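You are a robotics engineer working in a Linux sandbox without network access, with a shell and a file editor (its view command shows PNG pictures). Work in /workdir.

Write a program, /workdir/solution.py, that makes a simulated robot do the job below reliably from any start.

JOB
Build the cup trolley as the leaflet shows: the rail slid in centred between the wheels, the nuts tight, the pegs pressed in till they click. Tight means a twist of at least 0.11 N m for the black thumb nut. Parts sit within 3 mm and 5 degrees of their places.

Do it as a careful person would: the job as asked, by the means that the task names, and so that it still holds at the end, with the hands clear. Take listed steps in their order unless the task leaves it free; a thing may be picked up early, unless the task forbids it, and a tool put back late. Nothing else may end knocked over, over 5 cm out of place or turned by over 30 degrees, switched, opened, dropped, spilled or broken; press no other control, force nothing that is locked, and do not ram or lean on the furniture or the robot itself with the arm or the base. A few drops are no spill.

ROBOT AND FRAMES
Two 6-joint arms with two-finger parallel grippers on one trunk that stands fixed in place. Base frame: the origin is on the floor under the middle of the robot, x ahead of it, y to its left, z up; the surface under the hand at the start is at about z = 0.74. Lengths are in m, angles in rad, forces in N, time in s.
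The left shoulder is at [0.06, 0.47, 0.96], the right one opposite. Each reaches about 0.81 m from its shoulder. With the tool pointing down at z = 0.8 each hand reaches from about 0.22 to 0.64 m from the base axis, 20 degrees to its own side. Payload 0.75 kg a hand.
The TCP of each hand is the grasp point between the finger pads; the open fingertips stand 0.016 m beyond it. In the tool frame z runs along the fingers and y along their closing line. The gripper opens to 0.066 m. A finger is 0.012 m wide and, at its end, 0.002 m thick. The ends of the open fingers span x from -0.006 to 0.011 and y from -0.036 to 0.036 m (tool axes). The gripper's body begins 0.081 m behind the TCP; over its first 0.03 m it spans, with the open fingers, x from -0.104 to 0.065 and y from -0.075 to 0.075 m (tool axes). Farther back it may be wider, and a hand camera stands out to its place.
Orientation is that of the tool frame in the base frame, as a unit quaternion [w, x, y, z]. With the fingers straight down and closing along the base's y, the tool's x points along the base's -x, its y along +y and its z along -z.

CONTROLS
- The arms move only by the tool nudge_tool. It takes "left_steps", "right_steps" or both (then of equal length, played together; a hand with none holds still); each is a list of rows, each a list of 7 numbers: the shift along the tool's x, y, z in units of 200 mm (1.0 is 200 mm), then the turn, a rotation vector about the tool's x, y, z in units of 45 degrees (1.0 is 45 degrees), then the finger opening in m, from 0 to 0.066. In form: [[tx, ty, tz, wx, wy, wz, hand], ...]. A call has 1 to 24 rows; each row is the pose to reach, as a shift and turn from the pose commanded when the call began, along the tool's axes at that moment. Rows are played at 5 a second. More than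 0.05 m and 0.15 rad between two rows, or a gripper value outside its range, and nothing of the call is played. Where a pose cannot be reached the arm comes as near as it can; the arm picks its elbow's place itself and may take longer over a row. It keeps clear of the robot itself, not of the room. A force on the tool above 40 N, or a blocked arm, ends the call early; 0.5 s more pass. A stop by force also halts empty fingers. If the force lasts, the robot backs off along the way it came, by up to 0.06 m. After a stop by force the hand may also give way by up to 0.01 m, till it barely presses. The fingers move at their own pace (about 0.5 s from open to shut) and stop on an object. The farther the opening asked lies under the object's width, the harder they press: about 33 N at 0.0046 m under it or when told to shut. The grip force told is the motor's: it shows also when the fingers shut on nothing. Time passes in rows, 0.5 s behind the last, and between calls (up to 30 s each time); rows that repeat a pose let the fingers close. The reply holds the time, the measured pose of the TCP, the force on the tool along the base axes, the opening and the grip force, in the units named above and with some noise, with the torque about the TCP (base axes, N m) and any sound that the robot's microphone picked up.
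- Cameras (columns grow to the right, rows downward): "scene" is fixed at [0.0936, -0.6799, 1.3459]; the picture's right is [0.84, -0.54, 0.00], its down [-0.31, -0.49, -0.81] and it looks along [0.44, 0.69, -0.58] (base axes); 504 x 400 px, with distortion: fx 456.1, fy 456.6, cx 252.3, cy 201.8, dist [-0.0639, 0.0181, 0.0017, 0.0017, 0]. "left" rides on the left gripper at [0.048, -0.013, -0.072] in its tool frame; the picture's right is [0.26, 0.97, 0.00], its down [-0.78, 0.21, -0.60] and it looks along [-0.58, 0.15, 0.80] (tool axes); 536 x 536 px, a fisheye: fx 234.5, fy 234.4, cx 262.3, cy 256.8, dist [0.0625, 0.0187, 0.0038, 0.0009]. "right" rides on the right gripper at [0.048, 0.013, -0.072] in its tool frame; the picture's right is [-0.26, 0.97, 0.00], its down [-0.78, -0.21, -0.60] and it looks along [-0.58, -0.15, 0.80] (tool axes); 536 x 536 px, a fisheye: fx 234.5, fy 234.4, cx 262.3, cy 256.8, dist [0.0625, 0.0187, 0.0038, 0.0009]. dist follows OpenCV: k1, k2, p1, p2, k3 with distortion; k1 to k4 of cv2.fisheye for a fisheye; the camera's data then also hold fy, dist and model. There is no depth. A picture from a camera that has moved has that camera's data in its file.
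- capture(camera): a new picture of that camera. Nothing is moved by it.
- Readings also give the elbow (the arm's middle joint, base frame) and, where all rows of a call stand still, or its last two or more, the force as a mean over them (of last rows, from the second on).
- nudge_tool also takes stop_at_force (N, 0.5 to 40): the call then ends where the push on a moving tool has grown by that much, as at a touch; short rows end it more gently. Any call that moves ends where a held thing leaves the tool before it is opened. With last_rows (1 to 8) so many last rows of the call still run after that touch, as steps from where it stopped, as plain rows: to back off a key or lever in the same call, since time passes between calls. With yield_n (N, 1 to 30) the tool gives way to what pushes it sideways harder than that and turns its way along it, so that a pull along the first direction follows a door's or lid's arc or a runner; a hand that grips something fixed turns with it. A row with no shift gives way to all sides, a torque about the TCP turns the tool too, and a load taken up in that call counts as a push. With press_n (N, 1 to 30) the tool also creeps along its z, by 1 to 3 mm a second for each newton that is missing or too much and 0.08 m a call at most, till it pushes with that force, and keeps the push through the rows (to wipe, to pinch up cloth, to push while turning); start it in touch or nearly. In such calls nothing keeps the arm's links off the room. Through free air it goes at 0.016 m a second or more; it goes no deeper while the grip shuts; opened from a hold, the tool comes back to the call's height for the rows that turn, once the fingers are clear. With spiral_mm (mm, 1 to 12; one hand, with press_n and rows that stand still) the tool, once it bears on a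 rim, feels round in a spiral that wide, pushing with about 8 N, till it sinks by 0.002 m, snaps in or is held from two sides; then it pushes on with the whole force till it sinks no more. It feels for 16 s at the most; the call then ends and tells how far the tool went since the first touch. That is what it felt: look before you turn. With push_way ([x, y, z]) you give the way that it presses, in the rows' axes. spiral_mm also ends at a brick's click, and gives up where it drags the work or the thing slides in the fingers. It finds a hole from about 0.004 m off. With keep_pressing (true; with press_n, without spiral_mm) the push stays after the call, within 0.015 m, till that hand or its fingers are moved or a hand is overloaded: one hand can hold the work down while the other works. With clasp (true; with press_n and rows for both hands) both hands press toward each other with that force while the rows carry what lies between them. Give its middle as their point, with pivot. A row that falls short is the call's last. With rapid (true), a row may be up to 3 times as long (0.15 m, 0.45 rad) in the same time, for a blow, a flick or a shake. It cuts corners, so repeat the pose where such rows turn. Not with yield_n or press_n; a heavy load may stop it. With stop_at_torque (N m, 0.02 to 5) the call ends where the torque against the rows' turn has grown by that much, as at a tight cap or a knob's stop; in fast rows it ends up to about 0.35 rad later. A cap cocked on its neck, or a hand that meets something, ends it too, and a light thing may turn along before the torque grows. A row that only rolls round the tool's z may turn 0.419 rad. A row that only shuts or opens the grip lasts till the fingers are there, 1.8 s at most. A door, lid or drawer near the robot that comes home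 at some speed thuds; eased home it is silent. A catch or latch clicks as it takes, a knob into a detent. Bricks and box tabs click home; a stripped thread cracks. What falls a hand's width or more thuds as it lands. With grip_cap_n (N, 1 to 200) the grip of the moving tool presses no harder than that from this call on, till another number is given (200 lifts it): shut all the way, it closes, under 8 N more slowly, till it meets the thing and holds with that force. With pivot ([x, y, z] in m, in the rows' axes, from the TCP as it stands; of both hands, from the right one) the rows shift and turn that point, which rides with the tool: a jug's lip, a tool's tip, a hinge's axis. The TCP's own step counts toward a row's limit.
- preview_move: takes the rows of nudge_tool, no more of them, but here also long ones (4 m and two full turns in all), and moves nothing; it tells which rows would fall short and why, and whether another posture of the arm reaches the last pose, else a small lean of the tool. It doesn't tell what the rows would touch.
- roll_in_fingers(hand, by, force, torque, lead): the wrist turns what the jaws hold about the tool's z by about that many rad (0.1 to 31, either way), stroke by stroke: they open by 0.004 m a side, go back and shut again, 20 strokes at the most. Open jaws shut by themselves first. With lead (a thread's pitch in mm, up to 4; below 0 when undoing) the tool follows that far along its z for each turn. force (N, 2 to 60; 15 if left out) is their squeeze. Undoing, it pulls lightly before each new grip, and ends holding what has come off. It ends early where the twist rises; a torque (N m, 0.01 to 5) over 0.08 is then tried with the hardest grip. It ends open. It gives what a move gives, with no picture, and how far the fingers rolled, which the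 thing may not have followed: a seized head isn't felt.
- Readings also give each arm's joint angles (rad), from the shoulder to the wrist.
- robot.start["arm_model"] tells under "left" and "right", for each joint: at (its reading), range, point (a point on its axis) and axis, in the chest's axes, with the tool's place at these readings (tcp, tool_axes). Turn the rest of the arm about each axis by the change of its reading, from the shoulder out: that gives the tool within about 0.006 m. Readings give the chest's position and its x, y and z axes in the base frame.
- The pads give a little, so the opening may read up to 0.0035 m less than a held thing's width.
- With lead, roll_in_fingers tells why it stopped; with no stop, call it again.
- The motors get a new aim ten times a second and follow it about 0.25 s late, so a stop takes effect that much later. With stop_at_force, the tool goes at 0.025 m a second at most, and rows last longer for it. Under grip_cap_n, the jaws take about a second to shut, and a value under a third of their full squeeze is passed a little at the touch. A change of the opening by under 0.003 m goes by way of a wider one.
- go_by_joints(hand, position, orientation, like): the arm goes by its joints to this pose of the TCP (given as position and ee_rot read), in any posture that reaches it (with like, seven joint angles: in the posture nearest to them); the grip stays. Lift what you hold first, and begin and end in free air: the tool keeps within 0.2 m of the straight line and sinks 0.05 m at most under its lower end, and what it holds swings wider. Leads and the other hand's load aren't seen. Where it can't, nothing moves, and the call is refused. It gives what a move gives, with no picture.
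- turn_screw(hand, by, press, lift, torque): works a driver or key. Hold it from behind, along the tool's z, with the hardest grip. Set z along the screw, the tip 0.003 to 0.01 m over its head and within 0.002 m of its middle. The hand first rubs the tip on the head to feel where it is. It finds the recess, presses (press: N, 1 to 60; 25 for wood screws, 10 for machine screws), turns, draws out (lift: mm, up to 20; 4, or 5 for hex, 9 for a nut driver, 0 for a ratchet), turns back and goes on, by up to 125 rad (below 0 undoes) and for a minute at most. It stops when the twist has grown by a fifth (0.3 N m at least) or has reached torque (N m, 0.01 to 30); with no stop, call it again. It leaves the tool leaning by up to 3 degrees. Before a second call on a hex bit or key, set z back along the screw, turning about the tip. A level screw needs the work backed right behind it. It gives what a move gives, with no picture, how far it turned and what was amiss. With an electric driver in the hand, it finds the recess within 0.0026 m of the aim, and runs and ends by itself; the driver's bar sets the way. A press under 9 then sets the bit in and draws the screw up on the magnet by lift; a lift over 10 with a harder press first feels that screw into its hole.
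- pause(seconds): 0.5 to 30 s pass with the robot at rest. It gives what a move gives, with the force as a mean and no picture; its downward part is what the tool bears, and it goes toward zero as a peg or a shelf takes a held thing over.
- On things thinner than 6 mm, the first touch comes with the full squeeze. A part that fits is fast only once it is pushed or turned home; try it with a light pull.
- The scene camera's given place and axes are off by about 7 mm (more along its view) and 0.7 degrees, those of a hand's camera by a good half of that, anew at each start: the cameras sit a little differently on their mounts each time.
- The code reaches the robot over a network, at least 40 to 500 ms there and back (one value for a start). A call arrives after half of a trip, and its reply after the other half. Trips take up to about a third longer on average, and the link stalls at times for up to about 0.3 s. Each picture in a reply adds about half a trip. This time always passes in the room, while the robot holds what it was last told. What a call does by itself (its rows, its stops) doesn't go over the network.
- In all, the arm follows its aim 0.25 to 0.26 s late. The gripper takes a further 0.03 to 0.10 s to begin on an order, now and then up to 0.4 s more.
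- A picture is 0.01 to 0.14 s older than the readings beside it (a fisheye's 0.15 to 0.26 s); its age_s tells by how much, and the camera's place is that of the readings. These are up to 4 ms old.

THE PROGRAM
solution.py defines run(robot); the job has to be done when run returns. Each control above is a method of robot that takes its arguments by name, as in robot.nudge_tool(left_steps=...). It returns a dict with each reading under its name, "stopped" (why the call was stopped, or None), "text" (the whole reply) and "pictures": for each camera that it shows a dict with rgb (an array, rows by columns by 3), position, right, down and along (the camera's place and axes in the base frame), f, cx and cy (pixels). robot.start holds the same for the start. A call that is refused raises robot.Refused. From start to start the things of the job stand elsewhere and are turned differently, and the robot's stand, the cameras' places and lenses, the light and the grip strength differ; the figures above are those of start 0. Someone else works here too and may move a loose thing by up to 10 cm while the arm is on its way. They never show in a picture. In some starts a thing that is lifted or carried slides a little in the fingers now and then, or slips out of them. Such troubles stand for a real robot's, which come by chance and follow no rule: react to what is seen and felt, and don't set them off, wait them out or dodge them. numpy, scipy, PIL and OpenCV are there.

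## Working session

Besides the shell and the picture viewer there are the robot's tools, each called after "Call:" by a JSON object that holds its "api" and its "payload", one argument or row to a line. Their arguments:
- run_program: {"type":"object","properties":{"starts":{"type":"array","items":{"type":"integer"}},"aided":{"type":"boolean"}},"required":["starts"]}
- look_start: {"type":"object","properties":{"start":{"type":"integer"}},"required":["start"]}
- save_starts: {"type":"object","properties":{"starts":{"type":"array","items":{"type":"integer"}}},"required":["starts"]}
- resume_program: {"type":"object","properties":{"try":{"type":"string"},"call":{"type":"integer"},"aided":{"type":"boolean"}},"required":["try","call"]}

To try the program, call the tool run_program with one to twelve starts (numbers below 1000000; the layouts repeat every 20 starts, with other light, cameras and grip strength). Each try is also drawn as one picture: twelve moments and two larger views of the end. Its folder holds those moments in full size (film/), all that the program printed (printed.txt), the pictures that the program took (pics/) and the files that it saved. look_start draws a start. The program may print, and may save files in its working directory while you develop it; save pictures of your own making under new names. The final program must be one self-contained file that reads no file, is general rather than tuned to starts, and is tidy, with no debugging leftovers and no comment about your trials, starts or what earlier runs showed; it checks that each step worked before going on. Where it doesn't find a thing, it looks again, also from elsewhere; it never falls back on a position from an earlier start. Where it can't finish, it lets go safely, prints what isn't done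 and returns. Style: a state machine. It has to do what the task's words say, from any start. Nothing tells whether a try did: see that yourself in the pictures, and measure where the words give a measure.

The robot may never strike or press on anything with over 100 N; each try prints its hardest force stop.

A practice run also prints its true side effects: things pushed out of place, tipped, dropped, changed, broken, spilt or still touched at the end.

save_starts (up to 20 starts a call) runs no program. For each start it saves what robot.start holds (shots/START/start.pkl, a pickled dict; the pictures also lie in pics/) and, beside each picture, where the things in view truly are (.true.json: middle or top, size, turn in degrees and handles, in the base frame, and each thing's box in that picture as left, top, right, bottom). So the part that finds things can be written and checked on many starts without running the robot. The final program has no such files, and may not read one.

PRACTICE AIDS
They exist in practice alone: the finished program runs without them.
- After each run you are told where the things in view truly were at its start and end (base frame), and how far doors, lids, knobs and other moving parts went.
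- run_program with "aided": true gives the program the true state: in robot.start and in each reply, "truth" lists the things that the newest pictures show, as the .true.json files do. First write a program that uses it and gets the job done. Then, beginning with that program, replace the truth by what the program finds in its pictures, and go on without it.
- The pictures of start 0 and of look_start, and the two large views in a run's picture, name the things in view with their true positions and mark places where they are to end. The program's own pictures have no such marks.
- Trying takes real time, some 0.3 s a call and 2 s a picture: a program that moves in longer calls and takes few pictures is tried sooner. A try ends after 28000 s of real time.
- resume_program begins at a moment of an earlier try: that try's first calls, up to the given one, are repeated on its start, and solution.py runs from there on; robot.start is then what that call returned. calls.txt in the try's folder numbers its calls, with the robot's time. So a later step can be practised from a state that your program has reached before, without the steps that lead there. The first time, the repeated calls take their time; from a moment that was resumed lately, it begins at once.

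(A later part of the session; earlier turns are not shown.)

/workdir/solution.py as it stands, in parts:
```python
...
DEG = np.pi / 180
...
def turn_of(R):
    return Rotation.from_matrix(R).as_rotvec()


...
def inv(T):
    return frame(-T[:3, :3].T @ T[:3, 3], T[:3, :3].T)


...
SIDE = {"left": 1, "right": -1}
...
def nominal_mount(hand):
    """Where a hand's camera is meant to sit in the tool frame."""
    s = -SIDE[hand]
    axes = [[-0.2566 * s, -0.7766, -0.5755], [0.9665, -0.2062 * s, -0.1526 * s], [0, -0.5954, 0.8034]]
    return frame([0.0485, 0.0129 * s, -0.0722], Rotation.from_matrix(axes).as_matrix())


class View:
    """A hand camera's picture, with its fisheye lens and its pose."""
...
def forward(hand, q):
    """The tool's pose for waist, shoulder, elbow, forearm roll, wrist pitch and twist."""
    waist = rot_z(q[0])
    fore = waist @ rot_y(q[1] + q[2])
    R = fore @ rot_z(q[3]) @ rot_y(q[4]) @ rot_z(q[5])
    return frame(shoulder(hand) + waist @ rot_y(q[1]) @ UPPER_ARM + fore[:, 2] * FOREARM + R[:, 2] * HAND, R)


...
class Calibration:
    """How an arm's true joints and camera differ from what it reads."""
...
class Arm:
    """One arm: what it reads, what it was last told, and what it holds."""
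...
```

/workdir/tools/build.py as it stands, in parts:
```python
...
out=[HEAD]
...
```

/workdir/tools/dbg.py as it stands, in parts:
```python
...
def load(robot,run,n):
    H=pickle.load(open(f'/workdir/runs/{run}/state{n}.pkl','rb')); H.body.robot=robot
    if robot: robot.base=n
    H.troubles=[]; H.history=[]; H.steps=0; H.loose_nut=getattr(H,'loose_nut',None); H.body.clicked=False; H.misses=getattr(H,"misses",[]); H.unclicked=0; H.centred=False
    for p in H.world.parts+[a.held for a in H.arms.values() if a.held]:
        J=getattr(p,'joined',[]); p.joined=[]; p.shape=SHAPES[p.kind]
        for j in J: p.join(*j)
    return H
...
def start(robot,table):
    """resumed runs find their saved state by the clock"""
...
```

```bash
cd /workdir; sed -n 330,620p src/job.py
```

```text
            body.go(arm, at(WHEELBASE / 2 + 13 * MM, 0), 0.003, free=False)
        except Trouble:
            body.go(arm, at(RAIL_START + 0.11, MM), 0.006, free=False)
            raise
        self.build_in("rail", frame(((inv(plate.pose) @ self.let_go(arm).pose)[0, 3], 0, seat[2, 3])))
        return "centre_rail"

    def pass_wheels(self, arm, at, pair):
        """Brings the rail's front to a pair of wheels from a little above, at other heights if need be, and between them."""
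        for lift in MM * np.array([0, 2.5, -2, 4.5, -3.5, 0]):
            self.body.go(arm, at(pair - 15 * MM, lift + 2 * MM), 0.006, free=pair < 0)
            self.align(arm, lambda: at(pair - 14 * MM, lift + 2 * MM))
            before = self.plate.pose  # dev
            fronts = np.arange(-13, 7, 1.2)
            lifts = np.interp(fronts, (-9, -5, 0), (lift + 2 * MM, lift - MM, lift / 2 + 0.5 * MM))
            self.body.follow(arm, [at(pair + front * MM, z) for front, z in zip(fronts, lifts)], free=False)
            self.see(arm)
            front = apply(inv(self.plate.pose) @ arm.held.pose, (0.11, 0, 0))[0]
            print(f"   pair {(front - pair) / MM:.1f}", gap(before, self.plate.pose)[:2] / MM)  # dev
            if front > pair - 3.5 * MM:
                return
        raise Trouble("the rail doesn't go between the wheels")

    def rail_offset(self, view):
        """How far the rail lies from the middle, by its near end in a view."""
        plate = self.plate
        seat = plate.has("rail")[0]
        clearness, shift = find_rail_end(view, plate.pose @ seat @ frame((-0.11, 0, 9 * MM)))
        print(f"   rail {clearness:.2f} {(seat[0, 3] + shift) / MM:.1f}")  # dev
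        if clearness < 0.6:
            raise Trouble("the rail's end isn't to be seen")
        plate.join("rail", frame((shift, 0, 0)) @ plate.take_off("rail"))
        return seat[0, 3] + shift

    def centre_rail(self):
        """Takes the rail by its end and moves it to the middle; as it rolls easily, again after the nuts and the pegs."""
        body, plate, arm, tilt = self.body, self.plate, self.use("right"), max(self.feed_tilt(), TILTS[1])

        def at(offset):
            return grasp_pose("rail", apply(plate.pose, (offset - 0.098, 0, SEAT["rail"] * MM)), yaw_of(plate.pose), tilt)

        body.retrack(arm)
        self.travel(arm, raised(at(plate.has("rail")[0][0, 3]), 0.035), opening_for("rail"))
        for near_enough in MM * np.array([1.7 if plate.has("peg") else 1.3, 1.3, 1.5, 1.8, 2, 2]):
            offset = self.rail_offset(self.see(arm))
            if abs(offset) < near_enough:
                self.centred = len(plate.has("peg")) == COUNT["peg"]
                return "finish" if self.centred else "pad" if len(plate.has("nut")) == COUNT["nut"] else "deck"
            body.go(arm, at(offset), 0.007)
            body.reach(arm, at(offset))
            body.grip(arm, 0, 2)
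            start, shift = arm.tool, -offset - np.sign(offset) * 0.7 * MM
            body.go(arm, nudged(start, np.r_[shift * plate.pose[:3, 0], 0, 0, 0]), 0.004, free=False)
            offset += gap(start, arm.tool)[:3] @ plate.pose[:3, 0]
            plate.join("rail", frame((offset, 0, plate.take_off("rail")[2, 3])))
            body.grip(arm, opening_for("rail"), 2)
            body.lift(arm, 0.035)
        raise Trouble("the rail doesn't stay in the middle")

    def vantages(self, arm, view, T):
        """Poses beside T, first those from which the camera sees most of the trolley past the held part."""
        offers = []
        for far in (0.065, 0.085):
            for way in np.arange(12) * 30 * DEG:
                aside = nudged(T, np.r_[rot_z(way)[:, 0] * far, 0, 0, 0])
                view.pose, arm.held.pose = aside @ arm.calibration.mount, aside @ arm.grasp
                outline = Outline(view, self.plate, self.world.parts + [arm.held])
                if len(outline.P) > 20 and np.isfinite(strain(arm.hand, aside)):
                    W = apply(self.plate.pose, outline.P)
                    g = view.pull(W, outline.project()[1])
                    J = np.c_[g[:, :2], np.cross(W - self.plate.pose[:3, 3], g)[:, 2] / 0.06]
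                    load = 1 + 4 * ramp(norm(aside[:2, 3] - shoulder(arm.hand)[:2]), 0.595, 0.625)
                    offers.append((load * far * np.trace(np.linalg.inv(J.T @ J + np.eye(3))), aside))
        return [aside for _, aside in sorted(offers, key=lambda offer: offer[0])]

    def deck(self):
        """Lowers the deck onto the studs, aiming by a view from aside, as it hides them from above."""
        body, plate = self.body, self.plate
        if plate.has("deck"):
            return "nuts"
        arm, seat = self.fetch(self.world.of_kind("deck"), frame(SEAT["deck"] * MM * UP))
        at = partial(self.over, arm, seat)
        view = self.look(arm)
        for choice, check in ((0, True), (0, False), (3, True), (3, False), (6, True), (6, False)):
            self.travel(arm, self.vantages(arm, view, at(STUD_TIP + 12 * MM))[:choice + 1][-1])
            self.see(arm)
            body.go(arm, at(STUD_TIP + 7 * MM), 0.012)
            if check:
                self.look(arm)
            body.reach(arm, at(STUD_TIP + 4 * MM))
            if self.work_in(arm, at, STUD_TIP, 1.5 * MM, 1 * DEG):
                body.go(arm, at(SHOULDER), 0.002, free=False)
                print("   down", gap(at(SHOULDER), arm.tool)[:3] / MM)  # dev
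            self.look(arm)
            if arm.held.pose[2, 3] < TABLE + SHOULDER + 6 * MM:
                break
            body.go(arm, at(STUD_TIP + 12 * MM), 0.006)
        else:
            raise Trouble("the deck doesn't go onto the studs")
        self.let_go(arm)
        plate.join("deck", seat)
        view = self.look(arm, plate)
        plate.take_off("deck")
        support, off = self.find_on(view, "deck", seat, 4 * MM)
        print(f"   deck {support:.2f}", off / MM)  # dev
        if support < 0.5 or off[2] > 3 * MM:
            raise Trouble("the deck doesn't lie on its seat")
        self.build_in("deck", self.right_way_round(view, seat))
        return "nuts"

    def nuts(self):
        """Sets a nut on the next stud and gives it a first turn."""
        if self.loose_nut:
            return "tighten"
        seats = self.free_seats("nut", STUDS)
        if not seats:
            return "pad" if self.plate.has("pad") else "centre_rail"
        arm, seat = self.fetch(self.world.of_kind("nut"), seats[0], TILTS[:1])

        def at(height, twist):
            turn = arm.calibration.reading(self.over(arm, seat, height))[5] - twist
            return self.over(arm, seat @ frame(R=rot_z(turn)), height)

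        self.travel(arm, at(STUD_TIP + 12 * MM, 0.3 - STROKE))
        self.align(arm, lambda: at(STUD_TIP + 4 * MM, 0.1 - STROKE))
        twists = np.arange(0.2 - STROKE, STROKE - 0.1, 0.13)
        depths = 1.3 * np.arange(len(twists)) - 3.5
        self.body.press(arm, [at(STUD_TIP - MM * min(depth, 2), twist) for depth, twist in zip(depths, twists)],
                        2.2 * ramp(depths, 2, 5))
        arm.held, self.loose_nut, self.turned = None, (arm, seat), twists[-1] - twists[0]
        self.plate.join("nut", raised(seat, 5 * MM))
        return "tighten"

    def tighten(self):
        """Screws the loose nut down stroke by stroke, near its seat in short steps, till it resists three fresh grips."""
        if not self.loose_nut:
            return "nuts"
        body, plate, (arm, seat), firm = self.body, self.plate, self.loose_nut, 0

        def at(height):
            T = grasp_pose("nut", apply(plate.pose, (seat[0, 3], seat[1, 3], height - MM)), 0, 0)
            return T @ frame(R=rot_z(-STROKE - arm.calibration.reading(T)[5]))

        if norm(gap(arm.tool, at(STUD_TIP))[:3]) > 0.015:
            body.retrack(self.use(arm.hand))
            self.travel(arm, at(STUD_TIP + 0.02), 0.029)
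        for _ in range(20):
            body.grip(arm, 0.029)
            if firm == 3:
                body.lift(arm, 0.04)
                self.loose_nut, self.troubles = None, []
                return "nuts"
            body.roll(arm, -STROKE)
            view = self.see(arm)
            plate.take_off("nut")
            support, off = self.find_on(view, "nut", seat, 6 * MM)
            print(f"   nut {support:.2f}", off / MM, gap(arm.tool, at(seat[2, 3] + off[2]))[:3] / MM, end=" ")  # dev
            if support < 0.4:
                self.loose_nut, self.lost = None, Part("nut", plate.pose @ seat)
                raise Trouble("the nut isn't on its stud")
            plate.join("nut", raised(seat, off[2] * (not firm)))
            body.reach(arm, at(seat[2, 3] + off[2]), 0.7 * MM, 1.5 * MM, 3)
            body.grip(arm, 0)
            if self.holds(arm, "nut"):
                if off[2] > 4.8 * MM:
                    body.press(arm, [arm.tool], [2.2])
                free = min(FREE_RUN - self.turned, 2 * np.pi * (off[2] - 0.8 * MM) / PITCH)
                firm += self.turn_nut(arm, free) and (off[2] < 1.6 * MM or self.turned > FREE_RUN)
                self.turned += arm.q[5] + STROKE
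                print(f"turned {self.turned:.1f}", end="")  # dev
            print()  # dev
        raise Trouble("the nut doesn't get tight")

    def turn_nut(self, arm, free):
        """One stroke, fast as far as the nut surely runs free; tells whether it ended at a twist that is tight."""
        if free > 0.5:
            self.body.roll(arm, min(STROKE, arm.aim[5] + free), rest=0)
            print(f"[{free:.1f}] {arm.twist:.2f}", end=" ")  # dev
        while arm.aim[5] < STROKE - 0.01 and self.holds(arm, "nut"):
            self.body.roll(arm, min(STROKE, arm.aim[5] + 0.35), rest=0)
            print(f"{arm.twist:.2f}", end=" ")  # dev
            if arm.twist > TIGHT + 0.01:
                return True
        return False

    def pad(self):
        """Sets the cork pad over the deck's boss."""
        if self.plate.has("pad"):
            return "pegs"
        arm, seat = self.fetch(self.world.of_kind("pad"), frame(SEAT["pad"] * MM * UP))
        at = partial(self.over, arm, seat)
        self.travel(arm, at(BOSS_TOP + 15 * MM))
        self.align(arm, lambda: at(BOSS_TOP + 5 * MM))
        self.enter(arm, at, BOSS_TOP, 1.5 * MM)
        self.body.go(arm, at(DECK_TOP - 2 * MM), 0.002, free=False)
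        print("   down", gap(at(DECK_TOP), arm.tool)[:3] / MM)  # dev
        if gap(at(DECK_TOP), arm.tool)[2] > 2 * MM:
            self.body.press(arm, wiggled(at(DECK_TOP), MM), 5)
        self.let_go(arm)
        support, off = self.find_on(self.see(arm), "pad", seat, 12 * MM)
        print(f"   pad {support:.2f}", off / MM)  # dev
        if support < 0.45 or off[2] > 3 * MM:
            raise Trouble("the pad doesn't lie on the deck")
        self.build_in("pad", seat)
        return "pegs"

    def pegs(self):
        """Stands a peg in the next hole and presses it in."""
        body, plate = self.body, self.plate
        seats = self.free_seats("peg", PEG_HOLES @ plate.has("deck")[0][:3, :3].T)
        if not seats:
            return "centre_rail"
        arm, seat = self.fetch(self.world.of_kind("peg"), seats[0])
        at = partial(self.over, arm, seat)
        self.travel(arm, at(PIN_TOUCH + 15 * MM))
        body.clicked = False
        for _ in range(4):
            self.align(arm, lambda: at(PIN_TOUCH + 4 * MM))
            self.enter(arm, at, PIN_TOUCH, 0.9 * MM, **PIN_FIT)
            if self.press_home(arm, at):
                break
            body.go(arm, at(PIN_TOUCH + 5 * MM), 0.004)
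        else:
            raise Trouble("the peg doesn't find its hole")
        body.go(arm, at(seat[2, 3]), free=False)
        self.let_go(arm)
        self.build_in("peg", seat)
        if not body.clicked:
            self.unclicked += 1
        view = self.see(arm)  # dev
        plate.take_off("peg")  # dev
        print("   lean", self.lean_of([view], seat))  # dev
        plate.join("peg", seat)  # dev
        return "pegs"

    def press_home(self, arm, at):
        """Sets the held peg upright and presses it, ever harder, till it clicks; tells whether it is in its hole."""
        body = self.body
        if not body.clicked:
            self.see(arm)
        for force in range(4, 25, 2):
            if body.clicked:
                break
            aim = at(gap(at(0), arm.tool)[2] - 2 * MM)
            way = [aim] * 2 if force < 16 else wiggled(aim, 0.5 * MM)
            body.press(arm, way, [force - 1] + [force] * (len(way) - 1))
            print("   press", force, gap(at(0), arm.tool)[:3] / MM)  # dev
            if force > 5 and gap(at(PIN_TOUCH), arm.tool)[2] > -2 * MM and not body.clicked:
                return False
        return True

    def lean_of(self, views, seat):  # dev
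        mouth = self.plate.pose @ frame((seat[0, 3], seat[1, 3], DECK_TOP))  # dev
        peg, fits = Part("peg", mouth), []  # dev
        for lean in bench_grid((-9, -9), (10, 10), 4.5).reshape(-1, 2) * DEG:  # dev
            peg.pose = mouth @ frame(R=spin(np.r_[lean, 0])) @ frame((0, 0, seat[2, 3] - DECK_TOP))  # dev
            support = fit_alone(views, peg, self.world.parts, peg.pose @ frame((0, 0, DECK_TOP - seat[2, 3])), (0.3 * MM, 0.3 * MM, 0.3 * MM, 5 * DEG, 5 * DEG, 1e-4), (5, 3, 2))  # dev
            fits.append((round(support, 2), np.cross(UP, peg.pose[:3, 2])[:2] / DEG))  # dev
        return max(fits, key=lambda fit: fit[0])  # dev

    def finish(self):
        """Takes the hands clear."""
        for arm in self.arms.values():
            self.park(arm)
        print(f"not done: {self.unclicked} of the pegs didn't click" if self.unclicked else "the trolley is built")
        return "done"

    def give_up(self):
        """Lets go safely, and tells what isn't done."""
        for arm in self.arms.values():
            for release in (self.put_aside, self.let_go):
                with suppress(Trouble):
                    if arm.held:
                        release(arm)
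            with suppress(Trouble):
                self.body.grip(arm, max(arm.opening, 0.029), 2)
                self.park(arm)
        left = [f"{COUNT[kind] - built} x {kind}" for kind in SEAT
                for built in [len(self.plate.has(kind)) if self.plate else 0] if built < COUNT[kind]]
        left += ["tightening a nut"] * bool(self.loose_nut) + ["the last check of the rail"] * (not self.centred)
        print("not done:", ", ".join(left) or "taking the hands clear")
        return "done"


def run(robot):
    job = Job(robot)
    while job.state != "done":
        job.step()
```

```bash
cd /workdir; ls shots | tr '\n' ' '; echo; ls runs | tr '\n' ' '; echo; ls runs/038_start159 runs/038_start159/pics | head -30; cat tools/rep.py; cat tools/runner.py; df -h /workdir | tail -1
```

```text
0 1 10 11 12 13 14 148 15 151 155 159 16 165 17 179 18 19 2 3 4 5 6 7 8 9 
002_start0 003_start0 004_start0 004_start1 004_start2 004_start3 005_start18 006_start10 006_start14 006_start17 006_start2 006_start3 006_start5 006_start8 006_start9 007_start0 007_start1 007_start10 007_start11 007_start19 007_start2 007_start3 007_start4 007_start5 007_start6 007_start7 007_start9 008_start19 009_start19 010_start11 011_start11 012_start11 013_start11 014_start11 014_start2 015_start11 015_start2 016_start11 017_start2 018_start0 018_start7 018_start9 019_start9 030_start53 030_start54 030_start57 030_start58 030_start59 030_start60 030_start62 031_start63 031_start64 031_start68 031_start69 031_start73 031_start74 031_start75 031_start77 031_start78 031_start79 032_start88 032_start93 033_start100 033_start101 033_start102 033_start105 033_start106 033_start107 033_start110 033_start111 033_start112 033_start116 034_start123 034_start124 034_start126 034_start128 034_start129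 034_start133 034_start134 034_start135 034_start137 034_start138 034_start139 035_start140 035_start141 035_start142 035_start144 035_start145 035_start147 035_start149 035_start150 035_start152 035_start156 036_start145 037_start145 038_start143 038_start146 038_start148 038_start151 038_start153 038_start154 038_start155 038_start157 038_start158 038_start159 038_start165 038_start179 040_start159 040_start179 
runs/038_start159:
calls.txt
film
film.png
pics
printed.txt
solution.py

runs/038_start159/pics:
000_left.json
000_left.png
000_right.json
000_right.png
000_scene.json
000_scene.png
005_right.json
005_right.png
007_right.json
007_right.png
010_right.json
010_right.png
012_right.json
012_right.png
015_right.json
015_right.png
020_left.json
020_left.png
023_left.json
023_left.png
025_left.json
"""replays a built try from its pictures, with perfect moves between them. usage: rep.py run last_picture"""
import sys,os; sys.path.insert(0,os.environ.get('SRC','/workdir/src'))
import glob,json,pickle
import job as J
from job import *
np.set_printoptions(linewidth=200,suppress=True,precision=1)
def pic(run,name):
    j=json.load(open(f'/workdir/runs/{run}/pics/{name}.json')); j['rgb']=cv2.imread(f'/workdir/runs/{run}/pics/{name}.png')[...,::-1]; return j
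class End(BaseException): pass
class RBody(Body):
    def __init__(s,H,run,last):
        s.H,s.world,s.clicked,s.arms,s.run,s.last=H,H.world,False,{},run,last; s.robot=s; s.n=0
        s.N=[f.split('/')[-1][:-4] for f in sorted(glob.glob(f'/workdir/runs/{run}/pics/*.png'),key=lambda f:int(f.split('/')[-1].split('_')[0])) if '000_' not in f]
        for h in SIDE:
            a=Arm.__new__(Arm); a.hand=h; a.calibration=H.world.arms[h]; a.q=s.q_of('000_'+h); a.aim=a.q.copy()
            a.exact=True; a.opening=a.width=OPEN; a.held=a.grip=a.grasp=None; a.twist=0; s.arms[h]=a
    def q_of(s,n):
        j=json.load(open(f'/workdir/runs/{s.run}/pics/{n}.json')); h=n.split('_')[1]
        return inverse(h,frame(j['position'],np.array([j['right'],j['down'],j['along']]).T)@inv(nominal_mount(h)))
    def capture(s,camera):
        A=forward(camera,s.arms[camera].q)
        for k,n in enumerate(s.N[:6]):
            d=gap(A,forward(camera,s.q_of(n))) if camera in n else np.ones(6)
            if norm(d[:3])<0.015 and norm(d[3:])<0.3:
                s.N=s.N[k+1:]; s.n=int(n.split('_')[0]); s.name=n; s.miss=d[:3]*1e3
                if s.n>s.last: raise End
                return {'pictures':{camera:pic(s.run,n)}}
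        if s.n and camera in s.name and norm(gap(A,forward(camera,s.q_of(s.name)))[:3])<0.012: return {'pictures':{camera:pic(s.run,s.name)}}
        print('OUT OF STEP',camera,A[:3,3]*1e3,s.N[:3]); raise End
    def retrack(s,arm): pass
    def follow(s,arm,poses,rest=2,free=True,**o):
        if not arm.held and arm.opening>0: arm.width=arm.opening
        arm.q=np.clip(arm.calibration.reading(poses[-1]),*LIMITS); arm.aim=arm.q.copy(); return True
    def press(s,arm,poses,forces): s.follow(arm,[raised(poses[-1],-1.5*MM)]); s.clicked=True; return True
    def roll(s,arm,angle,**o): arm.q[5]=arm.aim[5]=angle; arm.twist=1
    def grip(s,arm,opening,rows=1): arm.opening=opening; arm.width=opening or (GRIPS[s.H.next_grip][0]-1)*MM
class Rep(Job):
    def __init__(s,run,last=9999,verbose=True):
        B=J.Hands.__init__; J.Hands.__init__=lambda s,r:None; Job.__init__(s,None); J.Hands.__init__=B
        s.world=World(); s.body=RBody(s,run,last); s.arms=s.body.arms; s.ground=s.lost=None; s.misses=[]; s.next_grip='nut'; s.verbose=verbose
    def take_hold(s,part,move):
        s.next_grip=move.grip; print(' take',part.kind,part.xy*1e3,move.hand,move.grip,'cost %.1f'%move.cost); return super().take_hold(part,move)
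    def centre_rail(s): s.next_grip='rail'; return super().centre_rail()
    def tighten(s):
        s.next_grip='nut'; arm=s.loose_nut[0]; s.plate.take_off('nut'); s.plate.join('nut',s.loose_nut[1]); B=s.body
        while len(B.N)>1 and arm.hand in B.N[1] and norm(gap(forward(arm.hand,arm.q),forward(arm.hand,B.q_of(B.N[0])))[:3])<0.02:
            arm.q=B.q_of(B.N[0]); arm.width=0.029; s.see(arm)
        B.lift(arm,0.04); s.loose_nut=None; return 'nuts'
    def look(s,arm,*loose):
        v=super().look(arm,*loose)
        if s.verbose: print('  L',s.body.name,'miss',s.body.miss,'tool',v.tool[:3,3]*1e3,'slip',v.slip[:3]*1e3,[(p.kind,round(v.support.get(p,0),2),p.xy*1e3) for p in loose])
        return v
    def play(s,until='done'):
        with suppress(End):
            while s.state not in (until,'done'):
                print('==',s.state,s.body.n); s.step()
        return s
if __name__=='__main__':
    H=Rep(sys.argv[1],int(sys.argv[2])).play()
    for h in SIDE: print(h,gap(nominal_mount(h),H.world.arms[h].mount)*np.repeat((1e3,1/DEG),3),H.world.arms[h].errors/DEG)
import sys; sys.path.insert(0,'/workdir/tools')
from dbg import *
def run(robot):
    robot=Tap(robot); H=Job(robot); play(H,'done',90,5)
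/dev/vda        252G  8.7G   73G  11% /
```

```bash
cd /workdir; cat tools/mock.py; cat /tmp/m1.py; cat /tmp/r3.py
```

```text
"""kinematic mock: perfect perception, random disturbances; flushes out planning dead ends. usage: mock.py seed0 seed1"""
import sys; sys.path.insert(0,'/workdir/src')
import pickle, time, io, collections, json, contextlib
import job as J, hands as Hm, motion as M
from job import *
np.set_printoptions(linewidth=200,suppress=True,precision=1)
pic=json.load(open('/workdir/start0/pics/000_left.json')); pic['rgb']=np.zeros((536,536,3),np.uint8)
class FBody(Body):
    def __init__(s,H):
        s.H=H; s.world=H.world; s.clicked=False; s.arms={}
        for h in SIDE:
            a=Arm.__new__(Arm); a.hand=h; a.calibration=H.world.arms[h]; a.q=a.calibration.reading(lookout(h,0.28,0.42,0.98)); a.aim=a.q.copy()
            a.exact=True; a.opening=a.width=OPEN; a.held=a.grip=a.grasp=None; a.twist=0; s.arms[h]=a
    def retrack(s,arm): pass
    def follow(s,arm,poses,rest=2,free=True,**o):
        H=s.H; w=max(arm.opening,arm.width) if not arm.held else arm.width
        if not arm.held and arm.opening>0: arm.width=arm.opening
        pts=hand_points(w); worst={}; short=0; sat=0
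        for T in poses:
            arm.q=np.clip(arm.calibration.reading(T),*LIMITS); A=arm.tool; short=max(short,norm(gap(A,T)[:3]))
            if arm.held and arm.held.kind=='deck' and A[2,3]>TABLE+0.045: sat=max(sat,norm(A[:2,3]-shoulder(arm.hand)[:2]))
            Q=apply(forward(arm.hand,arm.q),hand_points(OPEN)); worst[('hand','chest')]=min(worst.get(('hand','chest'),9),Q[Q[:,2]<0.825,0].min(initial=9)-0.185)
            for name,P in (('hand',apply(A,pts)),('held',apply(A@arm.grasp,underside(arm.held)) if arm.held else None)):
                if P is None: continue
                for t in H.things():
                    if isinstance(t,Part) and (norm(t.xy-A[:2,3])>0.3 or name=='held' and (t is H.plate or t.kind=='holder' and arm.held.kind=='peg')): continue
                    d=t.distance(P).min(); k=(name,getattr(t,'kind','ground'))
                    if d<worst.get(k,9): worst[k]=d
                worst[(name,'table')]=min(worst.get((name,'table'),9),P[:,2].min()-TABLE+(name=='held')*0.002)
        arm.aim=arm.q.copy()
        fn=[f.function for f in __import__('inspect').stack(0)[1:5]]
        for k,d in worst.items():
            if d<-0.5*MM and not (k==('hand','plate') and H.state in('nuts','tighten','centre_rail')and d>-3*MM): H.note(f'HIT {k} {d/MM:.0f} {arm.hand} {fn}')
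        if short>3*MM: H.note(f'SHORT {short/MM:.0f} {arm.hand} {fn}')
        if sat>0.605: H.note(f'HEAVY {sat:.3f}')
        return True
    def press(s,arm,poses,forces):
        s.follow(arm,poses[:-1]+[raised(poses[-1],-1.5*MM)]); s.clicked=True; return True
    def roll(s,arm,angle,**o): arm.q[5]=arm.aim[5]=angle; arm.twist=1
    def grip(s,arm,opening,rows=1): arm.opening=opening; arm.width=opening or (GRIPS[s.H.next_grip][0]-1)*MM
class V(View): pass
class Mock(Job):
    def __init__(s,seed):
        s.rng=rng=np.random.default_rng(seed); W,G=pickle.load(open(f'/workdir/maps/{seed%20}.pkl','rb')); s.G=G
        if not W.of_kind('holder'):
            h=W.add(Part('holder',on_table(0.292,0.175,100*DEG)))
            for x in PEG_ROW: W.add(Part('peg',h.pose@frame((x,0,0))))
        for p in W.parts: p.shape=SHAPES[p.kind]; p.joined=[]
        for a in W.arms.values(): a.errors=rng.multivariate_normal(np.zeros(8),a.prior())*0.7; a.slip=np.zeros(6)
        s.world=W; s.body=FBody(s); s.arms=s.body.arms; s.ground=None; s.lost=None; s.misses=[]
        s.state,s.steps='survey',0; s.plate=s.station=s.way=None; s.history=[]; s.troubles=[]; s.loose_nut=None; s.turned=0; s.unclicked=0; s.centred=False
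        s.notes=[]; s.takes=0; s.moved=set(rng.integers(1,22,2)); s.next_grip='nut'; s.log=[]
    def note(s,t):
        t=f'{s.state}: {t}'
        if t not in s.notes: s.notes.append(t)
    def look_round(s,aside):
        for hand,order in (('right',1),('left',-1)):
            arm=s.use(hand)
            for place in LOOKOUTS[::order]: s.travel(arm,lookout(hand,*np.add(place,aside)),OPEN)
        return []
    def look(s,arm,*loose):
        v=V(pic); v.hand=arm.hand; v.support=collections.defaultdict(float,{p:0.9 for p in loose}); v.pose=arm.tool@arm.calibration.mount; v.mask_hand(arm.calibration.mount,arm.width)
        if arm.held: arm.held.pose=arm.tool@arm.grasp
        return v
    def take_hold(s,part,move):
        s.takes+=1; s.next_grip=move.grip
        if s.takes in s.moved and move.hand and not part.joined:
            group=[part] if part.kind!='peg' else s.world.of_kind('holder')+s.world.of_kind('peg'); p=group[0]; others=[o for o in s.world.parts if o not in group]
            for _ in range(60):
                d=np.r_[rot_z(s.rng.uniform(0,7))[:2,0]*s.rng.uniform(0.04,0.1),0,0,0,0]; T=nudged(p.pose,d); P=apply(T,underside(p))
                if min(o.distance(P).min() for o in others)>0.012 and s.G.cells(s.G.inside,P[:,:2]).min()>0.01 and P[:,0].min()>0.21:
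                    for g in group: g.pose=nudged(g.pose,d)
                    s.log.append(f'moved {p.kind} {p.xy*1e3}'); raise Trouble('MOVED')
        arm=super().take_hold(part,move); T=arm.tool
        s.log.append(f'take {part.kind} {part.xy*1e3} {arm.hand[0]} {move.grip} c{move.cost:.0f} t{np.arccos(min(1,-T[2,2]))/DEG:.0f}'); return arm
    def jolt(s,xy,yaw): s.plate.pose=nudged(s.plate.pose,np.r_[s.rng.normal(0,xy*MM,2),0,0,0,s.rng.normal(0,yaw*DEG)])
    def slide(s,plate,move,way): super().slide(plate,move,way); s.jolt(2,12 if move.grip=='axle' else 3); s.log.append(f'slid {plate.xy*1e3} {yaw_of(plate.pose)/DEG:.0f} st {s.station[:2,3]*1e3} {yaw_of(s.station)/DEG:.0f}')
    def build_in(s,kind,seat): super().build_in(kind,seat); s.jolt(0.7,0.8)
    def find_on(s,view,kind,seat,most): return 0.9,np.zeros(3)
    def right_way_round(s,view,seat): return seat@frame(R=rot_z(np.pi*s.rng.integers(2)))
    def rail_offset(s,view): return s.plate.has('rail')[0][0,3]
    def centre_rail(s): s.next_grip='rail'; return super().centre_rail()
    def tighten(s):
        s.next_grip='nut'; r=super().tighten(); s.jolt(0.7,2); return r
    def lean_of(s,*a): return 0
def one(seed):
    H=Mock(seed); J.survey=lambda world,views,wanted,trolley,misses:H.G; t=time.process_time(); out=io.StringIO()
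    with contextlib.redirect_stdout(out):
        while H.state!='done':
            n=len(out.getvalue()); st=H.state; H.step()
            for l in out.getvalue()[n:].splitlines():
                if l.startswith(st+':') or l.startswith(('not done','Traceback','  File')): H.log.append(l); 'MOVED' in l or H.notes.append(l)
    print(seed,'OK' if 'trolley is built' in out.getvalue() else 'FAIL',f'takes {H.takes} steps {H.steps} cpu {time.process_time()-t:.0f}',flush=True)
    for n in H.notes[:14]: print('    ',n,flush=True)
    open(f'/workdir/mock/{seed}.txt','w').write('\n'.join(H.log)+'\n'); return H
if __name__=='__main__':
    for seed in range(int(sys.argv[1]),int(sys.argv[2])):
        if __import__('os').path.exists(f'/workdir/maps/{seed%20}.pkl'): one(seed)
from pv import *
for run in sys.argv[1:]:
    s=int(run.split('start')[1])%20
    W=World(); N=names(run)[:10]; views=round_(W,run,N,True); G=survey(W,views,COUNT,[],[])
    print(run,s,len(W.parts),flush=True); pickle.dump((W,G),open(f'/workdir/maps/{s}.pkl','wb'))
from rep import *
H=Rep('038_start148',286,True); W,G,st,way,N=pickle.load(open('/tmp/148.pkl','rb'))
H.world=H.body.world=W; H.ground,H.station,H.way,H.body.N=G,st,way,N; H.plate=W.of_kind('plate')[0]; H.state='rail'
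for h,a in H.arms.items(): a.calibration=W.arms[h]; a.q=a.calibration.reading(lookout(h,0.28,0.42,0.98))
l0=H.body.lift; once=[]
def lift(arm,*a):
    l0(arm,*a)
    if not once: once.append(1); arm.width=0; raise Trouble('slipped')
H.body.lift=lift
for k in range(8):
    try: print('==',H.state); H.step()
    except End: break
    print([(p.pose[:3,3]*1e3,turn_of(p.pose[:3,:3])/DEG) for p in W.of_kind('rail')],H.plate.xy*1e3,yaw_of(H.plate.pose)/DEG,H.feed_tilt()/DEG)
    if H.state=='rail' and k: pickle.dump((W,H.ground,H.station,H.way),open('/tmp/148b.pkl','wb'))
```

```bash
cd /workdir; export PYTHONPATH=$PYTHONPATH:/workdir/tools OMP_NUM_THREADS=1 OPENBLAS_NUM_THREADS=1; cat > /tmp/t1.py <<'E'
import sys; sys.path.insert(0,'/workdir/src')
from job import *
import pickle,glob
np.set_printoptions(linewidth=200,suppress=True,precision=2)
for f in sorted(glob.glob('shots/*/start.pkl')):
    s=pickle.load(open(f,'rb')); out=[]
    for h in SIDE:
        a=Arm(h,Calibration(h),s); v=View(s['pictures'][h])
        m=inv(nominal_mount(h))@inv(forward(h,a.q))@v.pose
        out.append(np.r_[m[:3,3]*1e3,turn_of(m[:3,:3])/DEG])
    print(f.split('/')[1],*out)
print({k:v for k,v in s.items() if k not in('pictures','text','arm_model')}); print({k:v for k,v in s['pictures']['right'].items() if k!='rgb'})
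E
python3 /tmp/t1.py; cat runs/040_start159/printed.txt | head -40; cat runs/040_start159/solution.py | head -40
```

```text
0 [-0.14  0.34 -0.61  0.01  0.   -0.03] [ 0.6   0.52  0.36 -0.04 -0.11 -0.19]
1 [-0.22  0.6   1.58 -0.01 -0.16 -0.03] [ 0.25 -0.02  0.43 -0.11 -0.15 -0.13]
10 [ 0.13  0.31 -0.11 -0.1   0.03 -0.07] [-0.24  0.49  0.4  -0.07 -0.05 -0.09]
11 [-0.01  0.02 -0.42 -0.1   0.04  0.1 ] [-0.12  0.29  0.69 -0.11 -0.    0.01]
12 [-0.29  0.47  0.04 -0.13 -0.1   0.04] [ 0.2  -0.01 -0.14 -0.05 -0.14  0.01]
13 [ 0.01  0.26 -0.31 -0.08 -0.04  0.15] [ 0.4  -0.2   0.14 -0.04  0.02 -0.  ]
14 [ 0.21  0.54 -0.52 -0.07  0.03  0.11] [-0.15  0.67  0.37 -0.08  0.02  0.  ]
148 [-0.29  0.36 -0.09 -0.1   0.04  0.05] [ 0.23 -0.1   0.15 -0.02  0.06 -0.07]
15 [ 0.5   0.93 -0.01 -0.08  0.01  0.01] [-0.63  0.24  0.22 -0.04  0.05  0.02]
151 [-0.04  0.1  -0.37 -0.13 -0.08  0.05] [-0.05  0.58  3.49 -0.08  0.06  0.06]
155 [-0.42  0.62 -0.26 -0.06  0.13  0.03] [ 0.43  0.06 -0.11 -0.01  0.04 -0.05]
159 [ 0.04 -0.03 -0.3  -0.09  0.05  0.12] [-0.15  0.56  6.06 -0.07 -0.04  0.07]
16 [-0.21  0.45 -0.06 -0.13  0.01  0.01] [ 0.59 -0.25  0.03 -0.1  -0.01  0.  ]
165 [-0.16  0.16 -0.31 -0.12  0.13 -0.04] [ 0.14  0.66  0.87 -0.03  0.19 -0.07]
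17 [ 0.54  0.5  -0.33  0.01  0.09  0.16] [-0.83  0.29  0.47 -0.    0.11  0.05]
179 [ 0.18  0.29 -0.37 -0.08  0.09  0.11] [-0.15  0.12  0.69 -0.13  0.04 -0.04]
18 [-0.01  0.44 -0.35 -0.05 -0.01  0.1 ] [-0.24  0.76  0.65 -0.03  0.    0.09]
19 [ 0.06  0.66 -0.04 -0.11 -0.03  0.1 ] [-0.17 -0.13  0.04 -0.08 -0.08  0.  ]
2 [-0.36  0.12 -0.34 -0.14  0.03 -0.  ] [ 0.16  0.28  0.55 -0.16  0.09  0.06]
3 [-0.29  0.44 -0.48 -0.08  0.06 -0.01] [ 0.21  0.35  0.11 -0.17 -0.07 -0.1 ]
4 [ 0.01  0.64 -0.08 -0.13  0.02 -0.05] [-0.32 -0.21  0.07 -0.04 -0.1  -0.1 ]
5 [ 0.26  0.1  -0.56 -0.07  0.07  0.1 ] [-0.01  0.44  0.54 -0.03 -0.1   0.  ]
6 [-0.25  0.54 -0.29 -0.11 -0.04 -0.01] [ 0.31 -0.09  0.32 -0.04  0.01 -0.11]
7 [-0.02  0.56 -0.12 -0.15  0.04  0.07] [-0.12 -0.9  -0.09 -0.17  0.08  0.08]
8 [-0.18  0.37 -0.2  -0.14 -0.15  0.03] [ 0.04  0.52  3.01 -0.14 -0.1  -0.12]
9 [-0.19  0.53 -0.26 -0.06  0.13  0.02] [ 0.08 -0.85 -0.19 -0.03  0.08 -0.07]
{'stopped': None, 'clock': 0.0, 'left_position': [0.3304, 0.1285, 1.0026], 'left_ee_rot': [-0.004, 0.0, 1.0, 0.004], 'left_wrist_force': [0.3, -0.1, -0.1], 'left_moment': [0.03, 0.03, 0.03], 'left_grip_width': 0.0661, 'left_grasp_force': 0.0, 'left_joint angles': [0.902, 0.278, 0.0, 1.393, 0.0, 1.484, 0.901], 'left_elbow': [0.1475, 0.3607, 1.2287], 'right_position': [0.3309, -0.1259, 0.9897], 'right_ee_rot': [-0.004, -0.001, 1.0, -0.005], 'right_wrist_force': [-0.5, 0.9, 0.3], 'right_moment': [-0.02, 0.01, 0.0], 'right_grip_width': 0.0658, 'right_grasp_force': 0.0, 'right_joint angles': [0.904, 0.291, 0.0, 1.417, 0.0, 1.447, 0.902], 'right_elbow': [0.1504, -0.3564, 1.2307], 'chest position': [0.0001, 0.0001, 0.9599], 'chest axes': [[1.0, 0.0004, 0.0], [-0.0004, 1.0, 0.0], [0.0, 0.0, 1.0]]}
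{'position': array([ 0.28, -0.11,  1.06]), 'right': array([ 0.25,  0.97, -0.01]), 'down': array([ 0.78, -0.2 ,  0.59]), 'along': array([ 0.57, -0.16, -0.81]), 'f': 234.5, 'cx': 262.3, 'cy': 256.8, 'fy': 234.4, 'dist': array([0.06, 0.02, 0.  , 0.  ]), 'model': 'fisheye', 'age_s': 0.224}
['stopped', 'text', 'taken', 'truth', 'pictures'] taken
[-0.69  0.04  5.65 -0.13 -0.09  0.  ] 
[-0.69  0.04  5.65 -0.13 -0.09  0.01] 
[-0.22  0.4   5.74 -0.19 -0.    0.08] 
[-0.22  0.4   5.74 -0.2  -0.    0.08] 
[-0.49  0.28  5.95 -0.21 -0.01  0.05] 
[-0.49  0.28  5.95 -0.22 -0.01  0.05] 
import sys; sys.path.insert(0,'/workdir/src')
from job import *
np.set_printoptions(linewidth=200,suppress=True,precision=2)
def run(robot):
    H=Job(robot); arm=H.use('right'); H.body.retrack(arm)
    for place in LOOKOUTS[:3]:
        H.travel(arm,lookout('right',*place),OPEN); before=H.body.reply
        for k in range(2):
            S=robot.capture(camera='right'); h='right'
            if k==0 and place is LOOKOUTS[0]: print(list(S.keys()),S['text'][:600])
            for R in (before,S):
                if h+'_ee_rot' not in R: continue
                w,x,y,z=R[h+'_ee_rot']; T=frame(R[h+'_position'],Rotation.from_quat([x,y,z,w]).as_matrix())
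                print(gap(np.eye(4),inv(T@nominal_mount(h))@View(S['pictures'][h]).pose)*np.repeat((1e3,1/DEG),3),end=' ')
            print()
```

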